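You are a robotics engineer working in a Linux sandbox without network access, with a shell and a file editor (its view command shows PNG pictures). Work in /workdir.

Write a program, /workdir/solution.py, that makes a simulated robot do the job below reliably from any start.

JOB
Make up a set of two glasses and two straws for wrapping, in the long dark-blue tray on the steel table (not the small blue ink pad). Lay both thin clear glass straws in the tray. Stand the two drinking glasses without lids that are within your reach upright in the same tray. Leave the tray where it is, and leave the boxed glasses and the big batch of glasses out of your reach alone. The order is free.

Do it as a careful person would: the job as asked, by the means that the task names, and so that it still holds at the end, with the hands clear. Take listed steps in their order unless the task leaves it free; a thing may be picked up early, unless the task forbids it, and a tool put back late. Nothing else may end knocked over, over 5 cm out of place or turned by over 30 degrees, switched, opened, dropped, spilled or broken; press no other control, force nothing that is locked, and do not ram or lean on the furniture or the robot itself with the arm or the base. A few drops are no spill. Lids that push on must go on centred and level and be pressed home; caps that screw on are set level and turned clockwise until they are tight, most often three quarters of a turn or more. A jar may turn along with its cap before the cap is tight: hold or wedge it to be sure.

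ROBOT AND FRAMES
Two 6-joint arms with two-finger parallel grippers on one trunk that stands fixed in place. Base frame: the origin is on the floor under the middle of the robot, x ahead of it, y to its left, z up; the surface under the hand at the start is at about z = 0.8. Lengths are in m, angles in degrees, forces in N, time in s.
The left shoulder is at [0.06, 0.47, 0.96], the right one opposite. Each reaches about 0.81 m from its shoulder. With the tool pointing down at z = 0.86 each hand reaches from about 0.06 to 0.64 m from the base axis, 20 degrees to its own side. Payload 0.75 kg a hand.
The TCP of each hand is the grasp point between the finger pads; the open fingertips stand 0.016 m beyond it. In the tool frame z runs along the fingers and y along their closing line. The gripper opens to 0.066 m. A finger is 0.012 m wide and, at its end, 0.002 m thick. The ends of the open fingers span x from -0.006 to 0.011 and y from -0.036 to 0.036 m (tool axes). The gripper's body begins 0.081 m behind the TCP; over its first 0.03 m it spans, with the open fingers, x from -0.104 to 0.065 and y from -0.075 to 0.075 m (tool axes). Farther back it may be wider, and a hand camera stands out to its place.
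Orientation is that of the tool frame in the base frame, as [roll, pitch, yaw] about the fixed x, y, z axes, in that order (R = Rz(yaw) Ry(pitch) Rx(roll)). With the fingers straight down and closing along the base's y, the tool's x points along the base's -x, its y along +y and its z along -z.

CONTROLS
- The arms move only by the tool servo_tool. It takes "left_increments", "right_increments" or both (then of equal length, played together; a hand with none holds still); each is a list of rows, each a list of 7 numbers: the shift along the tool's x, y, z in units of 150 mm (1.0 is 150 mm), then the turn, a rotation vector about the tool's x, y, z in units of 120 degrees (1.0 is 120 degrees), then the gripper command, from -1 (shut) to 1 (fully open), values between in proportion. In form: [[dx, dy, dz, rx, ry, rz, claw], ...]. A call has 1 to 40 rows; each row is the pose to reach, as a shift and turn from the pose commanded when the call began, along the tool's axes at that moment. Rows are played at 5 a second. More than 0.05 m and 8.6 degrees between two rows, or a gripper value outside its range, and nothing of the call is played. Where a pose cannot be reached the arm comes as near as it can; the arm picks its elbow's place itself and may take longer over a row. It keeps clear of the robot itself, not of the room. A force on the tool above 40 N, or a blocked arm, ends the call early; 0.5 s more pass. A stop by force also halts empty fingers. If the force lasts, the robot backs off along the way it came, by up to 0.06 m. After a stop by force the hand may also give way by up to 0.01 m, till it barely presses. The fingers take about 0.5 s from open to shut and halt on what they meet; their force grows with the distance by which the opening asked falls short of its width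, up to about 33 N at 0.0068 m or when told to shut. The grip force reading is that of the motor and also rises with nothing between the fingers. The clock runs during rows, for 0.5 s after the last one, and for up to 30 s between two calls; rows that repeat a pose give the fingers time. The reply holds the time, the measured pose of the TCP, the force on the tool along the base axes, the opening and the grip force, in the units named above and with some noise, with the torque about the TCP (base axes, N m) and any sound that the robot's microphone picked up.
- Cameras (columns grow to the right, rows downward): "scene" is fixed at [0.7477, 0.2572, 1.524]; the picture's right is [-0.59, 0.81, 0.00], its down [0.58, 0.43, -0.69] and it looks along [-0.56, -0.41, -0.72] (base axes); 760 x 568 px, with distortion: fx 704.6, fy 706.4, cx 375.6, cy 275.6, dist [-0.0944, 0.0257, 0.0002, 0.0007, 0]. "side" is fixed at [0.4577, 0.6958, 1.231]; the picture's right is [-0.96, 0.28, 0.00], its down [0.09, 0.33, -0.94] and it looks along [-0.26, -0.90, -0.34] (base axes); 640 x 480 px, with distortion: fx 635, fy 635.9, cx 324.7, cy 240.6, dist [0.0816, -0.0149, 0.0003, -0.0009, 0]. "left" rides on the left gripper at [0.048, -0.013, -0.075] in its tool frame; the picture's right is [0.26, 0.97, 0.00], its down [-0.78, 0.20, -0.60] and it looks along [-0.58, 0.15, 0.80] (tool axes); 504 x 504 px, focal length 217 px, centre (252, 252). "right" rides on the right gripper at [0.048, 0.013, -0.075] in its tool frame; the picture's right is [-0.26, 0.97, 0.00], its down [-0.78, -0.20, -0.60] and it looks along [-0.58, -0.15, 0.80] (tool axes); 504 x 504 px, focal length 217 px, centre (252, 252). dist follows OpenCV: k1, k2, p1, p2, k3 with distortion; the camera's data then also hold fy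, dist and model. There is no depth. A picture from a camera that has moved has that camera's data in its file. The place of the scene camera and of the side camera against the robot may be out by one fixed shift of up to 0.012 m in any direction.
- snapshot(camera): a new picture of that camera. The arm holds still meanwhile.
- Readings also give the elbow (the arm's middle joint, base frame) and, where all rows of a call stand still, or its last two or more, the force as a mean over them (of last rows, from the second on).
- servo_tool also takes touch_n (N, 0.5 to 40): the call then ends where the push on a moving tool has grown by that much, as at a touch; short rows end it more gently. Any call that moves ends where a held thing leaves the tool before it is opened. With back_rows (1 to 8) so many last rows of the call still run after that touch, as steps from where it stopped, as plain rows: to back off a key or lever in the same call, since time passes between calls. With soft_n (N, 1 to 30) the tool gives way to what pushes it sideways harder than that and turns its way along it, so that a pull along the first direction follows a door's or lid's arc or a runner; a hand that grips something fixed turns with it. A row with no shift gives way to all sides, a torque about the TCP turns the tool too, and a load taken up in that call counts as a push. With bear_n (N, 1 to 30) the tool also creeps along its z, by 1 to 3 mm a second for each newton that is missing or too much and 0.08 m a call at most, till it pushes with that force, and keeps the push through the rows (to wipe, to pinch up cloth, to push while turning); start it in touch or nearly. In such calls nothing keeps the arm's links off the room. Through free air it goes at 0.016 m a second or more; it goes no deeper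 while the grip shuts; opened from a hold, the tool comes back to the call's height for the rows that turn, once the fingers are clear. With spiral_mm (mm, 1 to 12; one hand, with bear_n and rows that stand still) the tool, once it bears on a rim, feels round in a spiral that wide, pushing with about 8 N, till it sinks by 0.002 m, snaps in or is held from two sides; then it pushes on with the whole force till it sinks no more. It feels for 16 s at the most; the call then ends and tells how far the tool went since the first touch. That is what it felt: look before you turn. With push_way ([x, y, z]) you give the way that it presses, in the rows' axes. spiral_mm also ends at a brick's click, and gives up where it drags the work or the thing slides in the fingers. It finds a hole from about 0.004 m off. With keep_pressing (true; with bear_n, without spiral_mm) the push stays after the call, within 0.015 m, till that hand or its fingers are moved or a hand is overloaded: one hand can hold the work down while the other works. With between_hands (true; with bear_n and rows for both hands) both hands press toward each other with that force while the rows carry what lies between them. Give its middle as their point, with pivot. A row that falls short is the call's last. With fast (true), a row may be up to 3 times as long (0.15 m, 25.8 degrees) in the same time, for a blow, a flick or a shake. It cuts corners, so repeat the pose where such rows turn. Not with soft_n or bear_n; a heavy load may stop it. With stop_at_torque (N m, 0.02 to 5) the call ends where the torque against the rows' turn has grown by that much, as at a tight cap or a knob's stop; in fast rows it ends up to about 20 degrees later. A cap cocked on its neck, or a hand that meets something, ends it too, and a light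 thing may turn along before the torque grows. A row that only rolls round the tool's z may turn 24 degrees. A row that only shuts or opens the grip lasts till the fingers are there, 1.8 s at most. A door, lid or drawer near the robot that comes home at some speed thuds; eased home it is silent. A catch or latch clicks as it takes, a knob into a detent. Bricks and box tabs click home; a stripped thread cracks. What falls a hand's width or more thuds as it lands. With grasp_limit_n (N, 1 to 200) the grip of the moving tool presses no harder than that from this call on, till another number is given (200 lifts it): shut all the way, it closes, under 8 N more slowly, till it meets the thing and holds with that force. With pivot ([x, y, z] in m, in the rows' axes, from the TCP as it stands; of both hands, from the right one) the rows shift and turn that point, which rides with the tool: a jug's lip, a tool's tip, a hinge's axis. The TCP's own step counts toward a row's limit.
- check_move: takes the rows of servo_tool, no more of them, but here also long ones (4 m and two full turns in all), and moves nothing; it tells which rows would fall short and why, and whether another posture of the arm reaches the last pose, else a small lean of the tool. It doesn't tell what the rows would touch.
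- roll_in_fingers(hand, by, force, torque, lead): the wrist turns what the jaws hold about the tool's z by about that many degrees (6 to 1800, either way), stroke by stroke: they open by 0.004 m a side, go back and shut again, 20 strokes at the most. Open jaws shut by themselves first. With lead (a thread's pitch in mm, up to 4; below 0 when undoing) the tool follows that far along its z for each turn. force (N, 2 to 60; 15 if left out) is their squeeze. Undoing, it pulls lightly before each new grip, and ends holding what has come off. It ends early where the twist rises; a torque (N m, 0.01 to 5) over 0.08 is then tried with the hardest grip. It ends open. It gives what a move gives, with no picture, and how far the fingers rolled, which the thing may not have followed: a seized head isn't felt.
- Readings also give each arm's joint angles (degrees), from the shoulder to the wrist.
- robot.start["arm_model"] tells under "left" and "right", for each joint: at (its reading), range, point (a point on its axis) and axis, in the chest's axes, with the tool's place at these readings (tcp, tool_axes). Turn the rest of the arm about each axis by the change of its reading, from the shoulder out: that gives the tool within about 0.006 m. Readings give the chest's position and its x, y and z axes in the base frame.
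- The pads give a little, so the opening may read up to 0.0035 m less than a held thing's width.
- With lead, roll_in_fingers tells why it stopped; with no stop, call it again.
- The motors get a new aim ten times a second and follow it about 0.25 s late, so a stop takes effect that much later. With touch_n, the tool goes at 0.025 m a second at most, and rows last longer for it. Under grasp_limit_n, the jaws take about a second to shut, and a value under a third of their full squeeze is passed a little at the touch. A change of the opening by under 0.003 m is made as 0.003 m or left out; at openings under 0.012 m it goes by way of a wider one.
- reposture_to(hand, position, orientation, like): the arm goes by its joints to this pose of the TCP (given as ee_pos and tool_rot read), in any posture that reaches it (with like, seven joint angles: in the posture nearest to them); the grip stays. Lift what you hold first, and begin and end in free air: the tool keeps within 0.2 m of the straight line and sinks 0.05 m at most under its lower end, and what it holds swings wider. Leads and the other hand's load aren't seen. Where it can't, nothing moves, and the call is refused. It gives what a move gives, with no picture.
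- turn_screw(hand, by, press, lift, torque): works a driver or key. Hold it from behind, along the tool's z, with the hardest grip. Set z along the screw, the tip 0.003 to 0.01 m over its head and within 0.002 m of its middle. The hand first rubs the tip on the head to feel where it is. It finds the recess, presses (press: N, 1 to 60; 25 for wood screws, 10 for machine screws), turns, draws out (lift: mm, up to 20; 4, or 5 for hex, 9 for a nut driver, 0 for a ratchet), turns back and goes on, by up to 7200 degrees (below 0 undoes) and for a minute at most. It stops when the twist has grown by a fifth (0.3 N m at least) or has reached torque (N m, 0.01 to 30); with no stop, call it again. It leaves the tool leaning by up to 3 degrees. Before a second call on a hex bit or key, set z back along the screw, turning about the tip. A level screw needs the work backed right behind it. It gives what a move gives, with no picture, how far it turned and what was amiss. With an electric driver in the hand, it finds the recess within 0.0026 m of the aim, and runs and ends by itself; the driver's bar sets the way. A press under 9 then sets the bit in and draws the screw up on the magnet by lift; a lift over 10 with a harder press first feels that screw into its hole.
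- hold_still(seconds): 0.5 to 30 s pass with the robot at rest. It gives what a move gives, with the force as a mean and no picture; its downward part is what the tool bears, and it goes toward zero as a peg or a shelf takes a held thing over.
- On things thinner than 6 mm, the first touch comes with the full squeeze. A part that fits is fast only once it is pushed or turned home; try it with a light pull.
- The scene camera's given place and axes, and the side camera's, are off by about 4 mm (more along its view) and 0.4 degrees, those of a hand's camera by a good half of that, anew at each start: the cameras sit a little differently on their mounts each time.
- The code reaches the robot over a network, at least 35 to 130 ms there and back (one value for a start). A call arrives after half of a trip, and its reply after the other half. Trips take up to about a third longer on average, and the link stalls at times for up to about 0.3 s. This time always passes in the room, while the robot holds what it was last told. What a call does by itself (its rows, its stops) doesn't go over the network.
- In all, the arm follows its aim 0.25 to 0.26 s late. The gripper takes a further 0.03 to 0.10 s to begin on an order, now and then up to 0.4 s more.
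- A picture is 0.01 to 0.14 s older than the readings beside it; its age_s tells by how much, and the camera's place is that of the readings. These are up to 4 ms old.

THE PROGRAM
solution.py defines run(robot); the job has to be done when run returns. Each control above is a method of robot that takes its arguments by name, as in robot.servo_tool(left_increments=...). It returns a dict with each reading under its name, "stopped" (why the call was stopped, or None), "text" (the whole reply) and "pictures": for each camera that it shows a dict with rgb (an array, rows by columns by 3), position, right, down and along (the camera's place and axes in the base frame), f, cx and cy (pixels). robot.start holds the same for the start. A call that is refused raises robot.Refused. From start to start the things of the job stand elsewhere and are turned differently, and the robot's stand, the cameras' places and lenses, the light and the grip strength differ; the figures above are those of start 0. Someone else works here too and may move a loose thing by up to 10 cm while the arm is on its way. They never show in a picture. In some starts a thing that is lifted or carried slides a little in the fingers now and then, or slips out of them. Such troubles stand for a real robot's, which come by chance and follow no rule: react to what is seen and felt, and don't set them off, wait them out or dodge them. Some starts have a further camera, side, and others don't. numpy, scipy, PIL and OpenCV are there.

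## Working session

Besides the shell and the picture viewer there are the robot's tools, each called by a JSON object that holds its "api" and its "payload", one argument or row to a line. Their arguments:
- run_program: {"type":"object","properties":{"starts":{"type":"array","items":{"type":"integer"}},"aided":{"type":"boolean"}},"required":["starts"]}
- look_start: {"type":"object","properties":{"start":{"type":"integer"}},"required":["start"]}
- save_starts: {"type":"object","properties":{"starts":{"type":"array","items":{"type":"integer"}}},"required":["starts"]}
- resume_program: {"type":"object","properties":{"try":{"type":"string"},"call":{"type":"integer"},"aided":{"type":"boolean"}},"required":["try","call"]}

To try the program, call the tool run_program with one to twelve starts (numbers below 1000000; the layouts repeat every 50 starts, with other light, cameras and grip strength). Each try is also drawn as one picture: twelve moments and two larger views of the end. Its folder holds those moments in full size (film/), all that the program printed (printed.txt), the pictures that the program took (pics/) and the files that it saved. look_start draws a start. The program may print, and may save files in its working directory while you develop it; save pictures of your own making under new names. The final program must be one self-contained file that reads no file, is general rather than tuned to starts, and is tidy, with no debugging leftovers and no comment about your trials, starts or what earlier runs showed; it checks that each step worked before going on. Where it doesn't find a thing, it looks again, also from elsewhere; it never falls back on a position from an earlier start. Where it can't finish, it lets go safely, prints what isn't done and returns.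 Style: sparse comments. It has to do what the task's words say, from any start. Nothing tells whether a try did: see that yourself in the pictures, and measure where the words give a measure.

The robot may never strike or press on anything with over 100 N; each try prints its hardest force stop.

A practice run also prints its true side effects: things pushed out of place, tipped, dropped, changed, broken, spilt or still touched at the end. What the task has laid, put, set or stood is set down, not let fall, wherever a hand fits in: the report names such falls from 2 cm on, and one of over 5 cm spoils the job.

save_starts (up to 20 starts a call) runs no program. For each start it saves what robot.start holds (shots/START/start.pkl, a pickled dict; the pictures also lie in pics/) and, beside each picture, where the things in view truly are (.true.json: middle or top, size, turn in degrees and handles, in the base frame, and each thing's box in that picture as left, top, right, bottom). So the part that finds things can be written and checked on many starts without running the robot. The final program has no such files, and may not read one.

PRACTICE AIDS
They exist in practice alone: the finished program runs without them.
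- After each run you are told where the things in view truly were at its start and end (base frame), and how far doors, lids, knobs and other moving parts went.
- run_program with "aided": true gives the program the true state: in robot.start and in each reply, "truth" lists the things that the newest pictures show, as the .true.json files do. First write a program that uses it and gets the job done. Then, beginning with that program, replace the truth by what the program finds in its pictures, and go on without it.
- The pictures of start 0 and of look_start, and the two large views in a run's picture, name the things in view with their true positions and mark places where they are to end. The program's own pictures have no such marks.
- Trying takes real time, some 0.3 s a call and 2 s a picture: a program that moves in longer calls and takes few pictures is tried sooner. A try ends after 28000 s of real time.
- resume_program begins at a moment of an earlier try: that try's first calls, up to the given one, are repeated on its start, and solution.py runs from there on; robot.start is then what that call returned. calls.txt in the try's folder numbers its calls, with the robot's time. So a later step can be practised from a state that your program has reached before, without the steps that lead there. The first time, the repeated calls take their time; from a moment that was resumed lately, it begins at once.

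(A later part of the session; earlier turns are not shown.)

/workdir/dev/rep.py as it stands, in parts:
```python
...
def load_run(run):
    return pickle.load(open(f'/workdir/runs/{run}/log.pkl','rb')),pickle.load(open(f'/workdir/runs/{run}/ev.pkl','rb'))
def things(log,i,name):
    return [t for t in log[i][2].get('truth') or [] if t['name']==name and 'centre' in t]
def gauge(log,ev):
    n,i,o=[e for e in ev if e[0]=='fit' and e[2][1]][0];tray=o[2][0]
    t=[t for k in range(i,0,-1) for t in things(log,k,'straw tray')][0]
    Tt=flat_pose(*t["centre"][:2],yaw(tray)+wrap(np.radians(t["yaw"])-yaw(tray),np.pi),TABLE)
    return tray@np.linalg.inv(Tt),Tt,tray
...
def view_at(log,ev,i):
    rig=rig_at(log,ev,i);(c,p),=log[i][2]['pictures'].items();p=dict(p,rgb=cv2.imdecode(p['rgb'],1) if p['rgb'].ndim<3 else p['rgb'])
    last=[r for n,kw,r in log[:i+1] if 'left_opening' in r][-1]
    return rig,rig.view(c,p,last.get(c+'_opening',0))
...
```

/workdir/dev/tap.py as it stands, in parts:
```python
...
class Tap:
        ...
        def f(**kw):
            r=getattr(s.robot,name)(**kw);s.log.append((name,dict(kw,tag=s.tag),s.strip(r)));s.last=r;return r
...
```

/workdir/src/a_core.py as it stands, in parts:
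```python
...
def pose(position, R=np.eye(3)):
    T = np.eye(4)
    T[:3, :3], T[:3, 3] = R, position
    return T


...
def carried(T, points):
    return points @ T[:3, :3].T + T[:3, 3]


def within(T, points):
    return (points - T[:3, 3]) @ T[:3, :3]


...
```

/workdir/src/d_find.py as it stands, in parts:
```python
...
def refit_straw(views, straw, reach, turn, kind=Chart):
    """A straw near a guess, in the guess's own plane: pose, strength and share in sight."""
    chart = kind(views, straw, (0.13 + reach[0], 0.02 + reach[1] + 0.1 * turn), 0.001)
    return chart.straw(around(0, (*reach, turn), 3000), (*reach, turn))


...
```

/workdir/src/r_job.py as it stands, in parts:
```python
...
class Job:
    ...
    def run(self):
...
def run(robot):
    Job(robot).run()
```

```bash
cd /workdir/dev; python rep.py 024_start12 300 334 | cut -c1-150 | tail -22;  python rep.py 024_start13 40 163 | cut -c1-170 | grep -v "fit_glass\|find_gl" | sed -n '4,9p;24,70p'
```

```text
315     pick_glass l n2 tip [136 243 128] op 30.1 F13 
316     pick_glass l n2 tip [137 243 127] op 30.1 F12 
317     pick_glass l n6 tip [137 243 127] op 5.3 F13 g(158,223,75 t2)
318     pick_glass l n7 tip [137 243 157] op 5.3 F12 g(158,223,105 t2)
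319 fit_glass str 0.42 err [-4 -2 -2] t2.0/2 guess [-3 -1  2] t0.5/2
320     move_glass l n18 tip [ -5 -13 160] op 5.0 F16 g(14,-37,108 t2)
321 fit_glass str 0.31 err [ 0  0 -3] t2.8/2 guess [-1 -2  0] t0.1/2
321 tray_from [-59 -30] -2.6
322     move_glass l n5 tip [-13 -13 158] op 5.0 F33 g(8,-34,107)
323     move_glass l n6 tip [-13 -13 148] op 4.7 F32 s(-39,20,18 y-2 t174) g(6,-37,96 t1)
324 fit_glass str 0.25 err [ 0 -1 -4] t1.5/1 guess [ 0  0 -3] t1.2/1
324 tray_from [-59 -31] -2.6
325     move_glass l n2 tip [-14 -15 148] op 4.7 F29 g(5,-39,96 t1) t(-86,-31,11 y-2)
326     move_glass l n2 tip [-15 -14 147] op 4.7 F25 g(5,-38,96 t1)
327     move_glass l n2 tip [-19 -12 145] op 5.0 F17 s(-38,20,18 y-2 t174) g(3,-37,95 t3) t(-85,-30,11 y-2)
328     move_glass l n7 tip [-24  -8 142] op 5.3 F31 s(-38,20,18 y-3 t174) s(-91,-80,8 y-2 t117) g(0,-35,94 t6) t(-85,-31,11 y-2)
328 trouble the glass does not get down
329     let_go l n5 tip [-22  -7 142] op 5.3 F30 s(-34,20,18 y-2 t174) s(-87,-80,8 y-2 t117) g(3,-34,94 t6) t(-81,-31,11 y-2)
330     let_go l n18 tip [141 241 151] op 5.0 F14 s(60,136,20 y57 t158) s(37,41,8 y21 t101) g(162,222,98 t2) t(23,90,11 y21)
331     let_go l n9 tip [136 240 126] op 4.7 F19 g(157,220,75 t1)
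332     let_go l n4 tip [137 240 127] op 23.9 F3 g(158,219,74)
333     let_go l n8 tip [137 240 172] op 23.9 F9 
40 straws_in_tray 0.00 [21 55] 0.00 [14 50]
40 straws_at 0.46 [-72 219] 0.46 [-117  161]
40 survey s[-102  162]z4 s[-96 230]z4 g[106 237]t0 g[-294  219]t0 laid 0 standing 0
40 next_straw cost=0.015 arm=left straw=[-102  162] along=-0.05 pitch=10 roll=0 aperture=0.032 lane=-1 facing=-1
41     approach l n18 tip [-52 166  36] op 38.0 F7 s(-14,223,4 y-25 t91)
42 refit_straw confirm_straw str 0.42 share 0.77 err [10 -2 -0.2] guess err [11 -0 -0.2]
57     lay_straw l n5 tip [ 38 -44  16] op 6.7 F7 s(2,-45,18 y0 t22)
58     lay_straw l n5 tip [ 40 -45   7] op 6.7 F8 s(3,-45,9 y0 t23)
59     lay_straw l n4 tip [ 40 -46   8] op 13.2 F9 s(3,-45,8 y0 t30)
60     lay_straw l n5 tip [ 40 -46  16] op 13.7 F9 
61     lay_straw l n10 tip [ 49 -13  60] op 13.7 F13 
63 straws_in_tray 0.34 [  8 -46] 0.00 [-10 -43]
63 next_straw cost=0.731 arm=left straw=[-96 230] along=-0.05 pitch=10 roll=-12 aperture=0.032 lane=1 facing=-1
64     approach l n7 tip [ 52 -14 184] op 13.7 F8 
65     approach l n14 tip [-53 210  37] op 37.7 F7 
66 refit_straw confirm_straw str -0.02 share 0.21 err [-31 17 3.3] guess err [78 27 -0.9]
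66 trouble the straw is not where it was
103 straws_in_tray 0.20 [  4 -45] 0.00 [ 11 -44]
103 straws_at 0.45 [ -6 220]
103 straws_at 0.23 [-17 217]
103 leaning_straw 0.00 [-17 217]
103 leaning_straw 0.00 [ -8 220]
103 survey s[  4 -45]z8 s[ -8 220]z4 g[106 237]t0 g[-296  219]t0 laid 1 standing 0
103 next_straw cost=8.188 arm=left straw=[ -8 220] along=-0.05 pitch=10 roll=22 aperture=0.032 lane=1 facing=-1
104     approach l n23 tip [-54 240  34] op 37.7 F6 
105 refit_straw confirm_straw str 0.46 share 0.46 err [-22 -3 1.3] guess err [-7 -0 -0.7]
106     pick_straw l n2 tip [-53 240  34] op 33.7 F5 
107     pick_straw l n2 tip [-49 243  37] op 33.7 F20 
108     pick_straw l n2 tip [-48 247  33] op 33.7 F6 
109     pick_straw l n2 tip [-51 246  37] op 33.7 F19 
110     pick_straw l n6 tip [-52 244  11] op 32.9 F14 
111     pick_straw l n6 tip [-52 243  10] op 31.4 F29 
112     pick_straw l n6 tip [-55 238   6] op 6.7 F24 s(-16,218,4 y-25 t98)
113     pick_straw l n6 tip [-53 245  37] op 6.7 F8 s(-15,225,35 y-26 t97)
114     lay_straw l n36 tip [51 17 38] op 6.7 F19 s(5,15,36 y-0 t126) s(4,-59,8 y6 t30) t(-4,-15,11 y7)
116 tray_from [  0 -12] 6.6
116 refit_straw held_along str 0.37 share 0.80 err [2 -3 -2.6] guess err [-3 1 -0.3]
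117     lay_straw l n10 tip [39 36 32] op 6.7 F20 s(-7,30,30 y6 t141)
118     lay_straw l n5 tip [39 39 14] op 6.7 F6 s(-6,33,13 y6 t141)
119     lay_straw l n2 tip [38 38 15] op 6.7 F20 s(-7,31,13 y6 t141)
120     lay_straw l n5 tip [38 38  8] op 6.7 F8 s(-7,32,8 y6 t141)
121     lay_straw l n4 tip [38 38  8] op 12.4 F12 s(-7,30,8 y6 t147) s(3,-59,8 y6 t31) t(-5,-17,11 y6)
122     lay_straw l n5 tip [39 40 16] op 13.6 F16 s(-7,32,8 y6 t150) s(4,-58,8 y6 t30) t(-4,-15,11 y7)
123     lay_straw l n10 tip [49 14 59] op 13.7 F22 s(-7,32,8 y7 t150) s(4,-57,8 y6 t30) t(-5,-14,11 y7)
125 fit 2 learn=False share 0.10 d[-1 -3]
125 straws_in_tray 0.33 [-3 33] 0.25 [ 21 -50]
125 trouble a straw does not lie in the tray as it should
162 straws_in_tray 0.27 [-6 30] 0.19 [  7 -58]
162 survey s[-6 30]z8 s[  7 -58]z8 g[105 237]t0 g[-294  219]t0 laid 2 standing 0
162 next_glass cost=3.0 arm=left glass=[105 237] spot=[50 -8] pitch=10 yaw=-53 spot_yaw=-36
163     approach l n11 tip [ 85 261 161] op 29.8 F6 
```

```bash
cd /workdir/dev; python rep.py 024_start15 60 175 | cut -c1-170 | grep -v "fit_glass\|find_gl" | grep -v "pick_straw\|approach" | head -48; python rep.py 024_start16 86 100 | cut -c1-150
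```

```text
== 024_start15
61 straws_in_tray 0.38 [11 45] 0.00 [ 1 50]
61 next_straw cost=3.555 arm=left straw=[-28 217] along=-0.03 pitch=10 roll=0 aperture=0.032 lane=-1 facing=-1
64 refit_straw confirm_straw str 0.49 share 0.77 err [10 2 0.5] guess err [8 1 1.3]
71     lay_straw l n15 tip [ 28 -14  41] op 6.6 F30 s(12,-14,43 y0 t6)
73 fit 1 learn=False share 0.30 d[-1  1]
73 trouble the tray is not where it was
74     let_go l n2 tip [ 28 -16  34] op 6.6 F9 s(12,-15,35 y0 t7)
75     let_go l n15 tip [  2 226  30] op 6.6 F19 s(-17,221,31 y19 t1)
76     let_go l n9 tip [  1 227   2] op 6.6 F12 s(-18,220,4 y19)
77     let_go l n4 tip [  3 223   3] op 23.1 F10 
78     let_go l n8 tip [  3 224  45] op 23.7 F10 
115 straws_in_tray 0.29 [ 1 45] 0.01 [19 40]
115 straws_at 0.42 [-21 219]
115 straws_at 0.30 [-20 219]
115 leaning_straw 0.00 [-20 219]
115 leaning_straw 0.00 [-19 220]
115 survey s[ 1 45]z8 s[-19 220]z4 g[-219  165]t0 g[164 187]t0 laid 1 standing 0
115 next_straw cost=4.874 arm=left straw=[-19 220] along=0 pitch=20 roll=0 aperture=0.032 lane=-1 facing=-1
117 refit_straw confirm_straw str 0.40 share 0.70 err [24 -1 -0.7] guess err [1 1 0.8]
124     lay_straw l n15 tip [  0 -14  40] op 6.9 F30 s(8,-13,41 y0 t6)
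126 fit 1 learn=False share 0.30 d[-1  0]
126 tray_from [ 0 -1] 0.0
126 refit_straw held_along str 0.32 share 0.53 err [1 0 -0.0] guess err [-6 -1 -0.0]
127     lay_straw l n10 tip [ -6 -47  35] op 6.9 F30 s(1,-46,36 y1 t22)
128     lay_straw l n5 tip [ -8 -46  15] op 6.9 F8 s(-0,-45,16 y0 t22)
129     lay_straw l n5 tip [ -8 -46   9] op 6.9 F8 s(-0,-45,10 y1 t22)
130     lay_straw l n4 tip [ -8 -47   9] op 12.9 F10 s(-2,46,8 y1 t32) s(-0,-45,8 y1 t30)
131     lay_straw l n5 tip [ -8 -48  19] op 13.8 F10 s(-2,45,8 y1 t29) s(-0,-46,8 y1 t32)
132     lay_straw l n10 tip [ -1 -13  59] op 13.8 F30 s(-1,44,8 y1 t28) s(-0,-47,8 y1 t32)
134 straws_in_tray 0.41 [20 45] 0.33 [ -1 -46]
134 trouble a straw does not lie in the tray as it should
171 straws_in_tray 0.25 [ 0 44] 0.23 [  0 -47]
171 survey s[ 0 44]z8 s[  0 -47]z8 g[-218  165]t0 g[164 187]t0 laid 2 standing 0
171 next_glass cost=3.547 arm=left glass=[164 187] spot=[54 -1] pitch=20 yaw=-39 spot_yaw=-53
174     pick_glass l n7 tip [134 201 128] op 30.0 F8 
175     pick_glass l n6 tip [134 201 127] op 3.3 F10 g(159,187,75 t2)
== 024_start16
86 fit_glass str 0.73 err [ 0 -2  1] t0.6/0 guess [ 0 -3  0] t0.0/0
87     pick_glass r n2 tip [ 14 240 162] op 30.0 F13 
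88     pick_glass r n2 tip [ 14 240 161] op 30.0 F16 
89     pick_glass r n7 tip [ 11 239 125] op 30.0 F8 
90     pick_glass r n2 tip [ 13 239 126] op 30.0 F7 
91     pick_glass r n6 tip [ 14 239 127] op 3.8 F8 g(-10,215,75 t1)
92     pick_glass r n7 tip [ 13 241 155] op 3.8 F12 g(-12,217,104 t1)
93 fit_glass str 0.42 err [ 1 -2  1] t2.3/1 guess [3 1 0] t0.6/1
94 STOP stopped in row 2 (right hand): the held thing left the tool; the comma
94     move_glass r n2 tip [ 11 241 162] op 0.0 F2 g(15,238,74)
94 trouble the right arm was stopped: stopped in row 2 (right hand): the held thing left the tool; the commanded pose is now the measured one
95     let_go r n4 tip [ 10 240 162] op 24.0 F3 
97     let_go r n8 tip [ 10 240 208] op 24.0 F11 
```

```bash
cd /workdir/dev; cat > t_held.py <<'E'
from rep import *
from multiprocessing import Pool
def one(run):
    log,ev=load_run(run);G,Tt,tray=gauge(log,ev);o=run[2:]
    for n,i,x in ev:
        if n=='refit_straw' and x[2]=='held_along':
            rig,a=view_at(log,ev,i-1);b=view_at(log,ev,i)[1];guess=x[0][0]
            c=things(log,i,'glass straw') or things(log,i-1,'glass straw');t=max(c,key=lambda t:t['centre'][2]);P=carried(G,np.array(t['centre']))
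            e=within(guess,P)*1000;o+=f' | true {e[0]:.0f} z{e[2]:.0f}:'
            for sh in(0,.05,-.05):
                s,st,sha=refit_straw([a,b],guess@pose([sh,0,0]),(.1,.006),.04,FloorChart);o+=f' {within(s,P)[0]*1000:.0f}'
            o+=f' {st:.2f}'
    return o
if __name__=='__main__':
    runs=[f.split('/')[3] for a in sys.argv[1:] for f in sorted(glob.glob(f'/workdir/runs/{a}*/ev.pkl'))]
    with Pool(2) as p:
        for o in p.imap(one,runs):print(o)
E
python t_held.py 012 024
```

```text
2_start0 | true -5 z-3: -1 -1 -1 0.32 | true -8 z-2: -1 -1 -1 0.31
2_start2 | true 0 z-2: -2 -2 -2 0.21 | true -3 z-1: -3 -3 -3 0.28
2_start3 | true -6 z0: -3 -2 -2 0.29 | true 0 z2: -0 -0 -0 0.25
2_start4 | true 3 z-0: 1 1 1 0.24 | true -12 z1: 1 1 1 0.27
2_start5 | true -21 z1: -2 -2 -2 0.27 | true -2 z-1: 1 4 4 0.26
2_start7 | true -2 z-2: 1 1 1 0.35 | true -22 z-3: -2 -2 -2 0.34
2_start8 | true -77 z-1: 2 -28 2 0.32 | true -6 z-0: -3 -3 -3 0.28 | true -2 z5: -9 -9 -9 0.28
2_start9 | true 2 z0: 3 2 3 0.20 | true -21 z-2: -2 -2 -2 0.36
4_start10 | true 6 z-0: -1 -1 -1 0.40 | true 5 z-2: 1 1 1 0.37
4_start11 | true -3 z0: -1 0 -1 0.30 | true -5 z1: -1 -1 -1 0.32
4_start12 | true 7 z1: -1 -1 -1 0.21 | true -81 z-1: 1 -33 1 0.25 | true -10 z7: -1 -1 -1 0.23 | true -2 z7: 23 23 23 0.20
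4_start13 | true -12 z-1: -1 -0 -1 0.33 | true -3 z-5: 4 2 2 0.37
4_start14 | true -3 z-0: 0 0 0 0.32 | true 2 z-2: -4 -2 -2 0.27
4_start15 | true -2 z-2: 5 5 5 0.29 | true -6 z-1: 0 1 5 0.31
4_start16 | true 5 z1: 1 1 1 0.31 | true -3 z-2: 4 4 4 0.33
4_start17 | true 7 z-0: -0 -0 -0 0.31 | true -4 z1: -1 -1 -1 0.31
4_start18 | true 11 z1: 0 -0 -0 0.28 | true 7 z0: -1 -1 -1 0.30
4_start19 | true -6 z-1: 0 0 0 0.30 | true -3 z-2: -1 -1 -1 0.30
4_start21 | true 2 z2: 1 0 1 0.33 | true -4 z1: 0 -1 -1 0.30
4_start8 | true 2 z-2: -3 -3 -3 0.30 | true -5 z-2: -1 -1 -1 0.34
```

```bash
cd /workdir; ls; wc -l src/*.py; cat dev/build.sh; cat src/a_core.py src/b_views.py
```

```text
__pycache__
dev
pics
runs
shots
solution.py
src
src_bak_011
src_bak_012
start0
  147 src/a_core.py
  230 src/b_views.py
   80 src/c_calib.py
  259 src/d_find.py
  144 src/m_motion.py
  239 src/p_plan.py
  402 src/r_job.py
 1501 total
cd /workdir/dev
if [ "$1" = final ]; then cat ../src/[a-y]_*.py > ../solution.py; else cat ../src/[a-y]_*.py tap.py probe.py $1 > ../solution.py; fi
python -m py_compile ../solution.py && wc -l ../solution.py
"""Lays two glass straws in the blue tray and stands two glasses between them."""
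import contextlib
import itertools
from collections import namedtuple
from functools import cached_property

import cv2
import numpy as np
from scipy.spatial.transform import Rotation

HANDS = ("left", "right")
UP = np.array([0.0, 0.0, 1.0])
TABLE = 0.8
FLOOR = TABLE + 0.004
TRAY_HALF, TRAY_INNER, TRAY_TOP = np.array([0.1195, 0.0595]), np.array([0.114, 0.054]), 0.022
TRAY_HEIGHT, TRAY_CORNER, TRAY_DRAFT = 0.02, 0.008, 0.0025
STRAW_HALF, STRAW_R = 0.1, 0.004
GLASS_R, RIM_R, RIM_BEAD, GLASS_HEIGHT = 0.0355, 0.0325, 0.0012, 0.147
FULL_OPENING = 0.066


# ---------------------------------------------------------------- geometry

def unit(v):
    return v / np.maximum(np.linalg.norm(v, axis=-1, keepdims=True), 1e-12)


def heading(angle):
    return np.array([np.cos(angle), np.sin(angle), 0.0])


def rot_x(a):
    return np.array([[1, 0, 0], [0, np.cos(a), -np.sin(a)], [0, np.sin(a), np.cos(a)]])


def rot_y(a):
    return np.array([[np.cos(a), 0, np.sin(a)], [0, 1, 0], [-np.sin(a), 0, np.cos(a)]])


def rot_z(a):
    return np.array([[np.cos(a), -np.sin(a), 0], [np.sin(a), np.cos(a), 0], [0, 0, 1]])


def rotation(vector):
    return cv2.Rodrigues(np.array(vector, float))[0]


def rotation_vector(R):
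    return Rotation.from_matrix(R).as_rotvec()


def wrap(angle, period=2 * np.pi):
    return (angle + period / 2) % period - period / 2


def pose(position, R=np.eye(3)):
    T = np.eye(4)
    T[:3, :3], T[:3, 3] = R, position
    return T


def nudge(x):
    return pose(x[:3], rotation(x[3:]))


def carried(T, points):
    return points @ T[:3, :3].T + T[:3, 3]


def within(T, points):
    return (points - T[:3, 3]) @ T[:3, :3]


def shifted(T, by):
    return pose(T[:3, 3] + by, T[:3, :3])


def flat_pose(x, y, yaw, z=0.0):
    return pose([x, y, z], rot_z(yaw))


def yaw_of(T):
    return np.arctan2(T[1, 0], T[0, 0])


def tilt(axis):
    return np.arccos(np.clip(axis[2], -1, 1))


def leaning(axis):
    """The least turn that takes the vertical to this axis."""
    return rotation(unit(np.cross(UP, axis)) * tilt(axis))


def pointing_down(yaw, pitch=0.0, roll=0.0):
    """Tool axes with the camera facing yaw; pitch leans the fingers that way, roll to its left."""
    return rot_z(yaw) @ rot_x(roll) @ rot_y(np.pi - pitch)


def read_pose(reply, hand):
    R = Rotation.from_euler("xyz", reply[hand + "_tool_rot"], degrees=True).as_matrix()
    return pose(reply[hand + "_ee_pos"], R)


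def camera_pose(picture):
    u, _, v = np.linalg.svd(np.array([picture["right"], picture["down"], picture["along"]], float).T)
    return pose(picture["position"], u @ v)


class Chain:
    """One arm: base turn, shoulder, elbow and a spherical wrist."""

    def __init__(self, start, hand):
        model = start["arm_model"][hand]
        shoulder, elbow, wrist = np.array(model["point"])[[1, 3, 5]]
        self.shoulder = shoulder + start["chest position"]
        self.upper = np.linalg.norm(elbow - shoulder)
        self.fore = np.linalg.norm(wrist - elbow)
        self.hand = np.linalg.norm(model["tcp"] - wrist)

    def links(self, q):
        """Points on the joints' axes, the axes and the tool's pose."""
        base = rot_z(q[0])
        fore = base @ rot_y(q[1] + q[2])
        elbow = self.shoulder + self.upper * (base @ rot_y(q[1]))[:, 2]
        wrist = elbow + self.fore * fore[:, 2]
        fork = fore @ rot_z(q[3])
        tool = fork @ rot_y(q[4]) @ rot_z(q[5])
        points = np.array([self.shoulder, self.shoulder, elbow, wrist, wrist, wrist])
        axes = np.array([UP, base[:, 1], base[:, 1], fore[:, 2], fork[:, 1], tool[:, 2]])
        return points, axes, pose(wrist + self.hand * tool[:, 2], tool)

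    def tool(self, q):
        return self.links(q)[2]

    def joints(self, T):
        """Joint angles for a tool pose; out of reach, the elbow comes out straight."""
        w = T[:3, 3] - self.hand * T[:3, 2] - self.shoulder
        bend = np.arccos(np.clip((w @ w - self.upper ** 2 - self.fore ** 2) / (2 * self.upper * self.fore), -1, 1))
        turn = np.arctan2(w[1], w[0])
        lean = np.arctan2(np.hypot(w[0], w[1]), w[2])
        lean -= np.arctan2(self.fore * np.sin(bend), self.upper + self.fore * np.cos(bend))
        R = (rot_z(turn) @ rot_y(lean + bend)).T @ T[:3, :3]
        return np.array([turn, lean, bend, np.arctan2(R[1, 2], R[0, 2]),
                         np.arccos(np.clip(R[2, 2], -1, 1)), np.arctan2(R[2, 1], -R[2, 0])])


# ---------------------------------------------------------------- pictures

# One finger as boxes (x from, x to, thickness, z) whose hull hides part of the hand camera's picture.
FINGER = ((-0.003, 0.013, 0.004, 0.018), (-0.006, 0.023, 0.026, -0.026), (-0.014, 0.026, 0.05, -0.075))


def finger_corners(side, opening):
    return np.array([[x, side * (opening / 2 + y), z]
                     for x0, x1, thick, z in FINGER for x in (x0, x1) for y in (-0.002, thick)])


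def smooth(image, sigma):
    return cv2.GaussianBlur(image, (0, 0), sigma)


def gradient(image):
    return (cv2.Sobel(image, -1, 1, 0) + 1j * cv2.Sobel(image, -1, 0, 1)) / 8


def ridge_filter(angle, length=4.5):
    y, x = np.mgrid[-11:12, -11:12]
    along, across = x * np.cos(angle) + y * np.sin(angle), y * np.cos(angle) - x * np.sin(angle)
    window = np.exp(-0.5 * (along / length) ** 2 - 0.5 * across ** 2)
    kernel = window * (np.average(across ** 2, weights=window) - across ** 2)
    return (kernel / np.linalg.norm(kernel)).astype(np.float32)


def channels(z):
    return np.stack([z.real, z.imag], -1).astype(np.float32)


class View:
    """A picture with its lens; T is the best estimate of the camera's pose."""

    def __init__(self, name, picture):
        self.name = name
        self.given = self.T = camera_pose(picture)
        self.focal = np.array([picture["f"], picture.get("fy", picture["f"])])
        self.centre = np.array([picture["cx"], picture["cy"]]) - 0.5
        self.dist = picture.get("dist")
        self.rgb = rgb = np.asarray(picture["rgb"])[..., :3].astype(np.float32)
        self.grey = rgb.mean(2)
        soft = smooth(rgb, 0.8) + 8
        self.blue = np.log(soft[..., 2] / soft[..., 0])
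        self.blue -= np.clip(np.median(self.blue[self.grey > 60]) if (self.grey > 60).any() else 0, -0.1, 0.3)
        green = np.log(soft[..., 1] / soft[..., 0])
        self.tray_colour = (self.blue > 0.3) & (green > 0.33 * self.blue) & (green < 0.95 * self.blue)
        self.clear = np.ones(self.grey.shape, np.uint8)
        self.clear[:3] = self.clear[-3:] = self.clear[:, :3] = self.clear[:, -3:] = 0

    @property
    def eye(self):
        return self.T[:3, 3]

    def noise(self, energy):
        plain = (self.clear > 0) & (self.grey > 35) & (self.grey < 225)
        return float(np.median(energy[plain])) + 0.05 if plain.any() else 1.0

    @cached_property
    def lines(self):
        """Fine lines, as vectors at twice their normals' angles; steps and grain count little."""
        detail = self.grey - cv2.medianBlur(self.grey.astype(np.uint8), 7)
        angles = np.arange(12) * np.pi / 12
        power = np.stack([cv2.filter2D(detail, -1, ridge_filter(a)) ** 2 for a in angles], -1)
        steps = smooth(np.abs(gradient(smooth(self.grey, 2) - smooth(self.grey, 5))) ** 2, 2)
        total = smooth(power.sum(-1), 1.2) + 1.5 * self.noise(power.sum(-1)) + 150 * steps
        return smooth(power @ channels(-np.exp(2j * angles)), 1.2) / total[..., None]

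    @cached_property
    def edges(self):
        """Edges of any contrast, in the same form."""
        slope = gradient(smooth(self.grey, 0.7))
        energy = np.abs(slope) ** 2
        scale = (smooth(energy, 2.5) + 4 * self.noise(energy)) * np.sqrt(1 + energy / smooth(energy + 1e-3, 2.5))
        return channels(slope * slope / scale) * self.clear[..., None]

    def project(self, points, T=None):
        T = self.T if T is None else T
        c = within(T, points)
        xy = c[..., :2] / np.maximum(c[..., 2:], 1e-3)
        if self.dist is not None:
            k1, k2, p1, p2, k3 = self.dist
            x, y = xy[..., 0], xy[..., 1]
            r = np.minimum(x * x + y * y, 1.0)
            xy = np.stack([x * k + 2 * p1 * x * y + p2 * (r + 2 * x * x),
                           y * k + 2 * p2 * x * y + p1 * (r + 2 * y * y)], -1)
        return np.clip(xy * self.focal + self.centre, -2e4, 2e4)

    def hide(self, corners, T=None, margin=0):
        hull = cv2.convexHull(self.project(corners, T).round().astype(np.int32))
        cv2.fillConvexPoly(self.clear, hull, 0)
        cv2.polylines(self.clear, [hull], True, 0, 1 + 2 * margin)

    def sees(self, uv):
        return sample(self.clear, uv) > 0

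    def across(self, points, tangents):
        """Pixels of the points of an edge and the edge's normals in the picture."""
        uv = self.project(points)
        t = unit(self.project(points + 1e-4 * tangents) - uv)
        return uv, np.stack([-t[..., 1], t[..., 0]], -1)

    def slopes(self, points, normals):
        """Pixels along the normals per metre that the points move."""
        steps = self.project(points[:, None] + 1e-5 * np.eye(3)) - self.project(points)[:, None]
        return np.einsum("nij,nj->ni", steps, normals) * 1e5


def sample(image, uv):
    flat = uv.reshape(-1, 2).astype(np.float32)
    width = 1024
    grid = np.zeros((len(flat) // width + 1, width, 2), np.float32)
    grid.reshape(-1, 2)[:len(flat)] = flat
    values = cv2.remap(image, grid, None, cv2.INTER_LINEAR)
    return values.reshape((-1,) + image.shape[2:])[:len(flat)].reshape(uv.shape[:-1] + image.shape[2:])


def sample_complex(image, uv):
    return sample(image, uv) @ np.array([1, 1j], np.complex64)


def strongest_step(view, image, uv, normals, reach):
    """Where the image rises most steeply along each normal: the pixel, and the rise there."""
    steps = np.arange(-reach - 1, reach + 1.01, 0.5)
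    along = np.stack([normals[:, 1], -normals[:, 0]], -1)
    line = uv[:, None] + steps[:, None] * normals[:, None]
    values = sum(sample(image, line + k * along[:, None]) for k in (-1.5, 0, 1.5)) / 3
    seen = view.sees(line)
    rise = (values[:, 4:] - values[:, :-4]) * (seen[:, 4:] & seen[:, :-4])
    best = np.clip(rise.argmax(1), 1, rise.shape[1] - 2)
    rows = np.arange(len(uv))
    a, b, c = (rise[rows, best + k] for k in (-1, 0, 1))
    peak = (b >= a) & (b >= c) & (a != 0) & (c != 0) & seen[:, len(steps) // 2]
    offset = steps[best + 2] + 0.25 * np.clip((a - c) / np.minimum(a - 2 * b + c, -1e-6), -1, 1)
    return uv + offset[:, None] * normals, b * peak


# ---------------------------------------------------------------- the tray

def beyond_tray(tray, points):
    """How far points are outside the tray's inner wall; below zero inside."""
    return (np.abs(within(tray, points)[..., :2]) - TRAY_INNER).max(-1)


def tray_outline(eye):
    """Points of the tray's silhouette from an eye, all in the tray's frame, with outward normals."""
    inner = TRAY_HALF - TRAY_CORNER
    points, normals = [], []
    for axis, side in itertools.product((0, 1), (-1, 1)):
        along = np.linspace(-1, 1, int(inner[1 - axis] / 0.003)) * inner[1 - axis]
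        wall = np.zeros((len(along), 3))
        wall[:, 1 - axis] = along
        foot = TRAY_HALF[axis] - TRAY_DRAFT
        faces_eye = side * eye[axis] > foot + TRAY_DRAFT * eye[2] / TRAY_HEIGHT
        wall[:, axis] = side * (foot if faces_eye else TRAY_HALF[axis])
        wall[:, 2] = 0.0 if faces_eye else TRAY_HEIGHT
        points.append(wall)
        normals.append(np.tile(side * np.eye(3)[axis], (len(along), 1)))
    return np.concatenate(points), np.concatenate(normals)


def tray_edges(view, tray, reach):
    """Matches the tray's outline in a view: points in the tray's frame, pixels, normals."""
    local, outward = tray_outline(within(tray, view.eye))
    points, outward = carried(tray, local), outward @ tray[:3, :3].T
    uv, normals = view.across(points, np.cross(outward, UP))
    normals *= np.sign(np.sum((view.project(points + 1e-3 * outward) - uv) * normals, 1))[:, None]
    found, rise = strongest_step(view, -view.blue, uv, normals, reach)
    good = (rise > 0.1) & (sample(view.blue, found - 2.5 * normals) > 0.25)
    sharp, rise = strongest_step(view, view.rgb[..., 0], found, normals, 1.5)
    found[rise > 8] = sharp[rise > 8]
    return local[good], found[good], normals[good]


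def hide_walls(view, tray, near_only=False):
    """Masks the tray's walls, which hide some of its floor and whose rims look much like straws."""
    for axis, side in itertools.product((0, 1), (-1, 1)):
        if near_only and side * within(tray, view.eye)[axis] < TRAY_HALF[axis]:
            continue
        marks = np.linspace(-1, 1, 7) * TRAY_HALF[1 - axis]
        for ends in zip(marks, marks[1:]):
            wall = np.array([[side * (TRAY_HALF[axis] - inset), end, z] for end in ends
                             for inset, z in ((0.002, 0), (0, TRAY_TOP), (0.003, TRAY_TOP))])
            wall = carried(tray, wall[:, [axis, 1 - axis, 2]])
            if within(view.T, wall)[:, 2].min() > 0.02:
                view.hide(wall, margin=2)


def ground_grid(step, x_range=(0.12, 0.72), y_range=(-0.45, 0.55)):
    x, y = np.meshgrid(np.arange(*x_range, step), np.arange(*y_range, step), indexing="ij")
    return np.stack([x, y, np.full(x.shape, TABLE)], -1)


def find_tray(views):
    """Rough pose of the tray-sized patch of tray colour, or None."""
    step = 0.005
    grid = ground_grid(step) + [0, 0, TRAY_HEIGHT / 2]
    votes, looks = 0.0, 0.3
    for view in views:
        uv = view.project(grid)
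        seen = view.sees(uv)
        votes, looks = votes + seen * sample(view.tray_colour.astype(np.float32), uv), looks + seen
    share = (votes / looks).astype(np.float32)
    offsets = np.stack(np.meshgrid(*[np.arange(-34, 35) * step] * 2, indexing="ij"), -1)
    best = (0.12, None)
    for yaw in np.radians(np.arange(0, 180, 3)):
        outside = (np.abs(offsets @ rot_z(yaw)[:2, :2]) - TRAY_HALF).max(-1)
        inside, ring = outside < 0.002, (outside > 0.004) & (outside < 0.03)
        score = cv2.filter2D(share, -1, inside / inside.sum() - 0.5 * ring / ring.sum(), borderType=cv2.BORDER_CONSTANT)
        if score.max() > best[0]:
            best = (score.max(), flat_pose(*grid.reshape(-1, 3)[score.argmax(), :2], yaw, TABLE))
    return best[1]


def edge_rows(view, points, found, normals):
    """Misses in pixels and their slopes against a shift and turn (about the origin) of the points."""
    slopes = view.slopes(points, normals)
    return np.sum((view.project(points) - found) * normals, 1), np.c_[slopes, np.cross(points, slopes)]


def twists(points, axes):
    return np.c_[np.cross(points, axes), axes].T


def frame_twists(T):
    """Base-frame twists of small shifts along and turns about a frame's own axes."""
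    return np.c_[np.r_[T[:3, :3], np.zeros((3, 3))], twists(T[:3, 3], T[:3, :3].T)]
```

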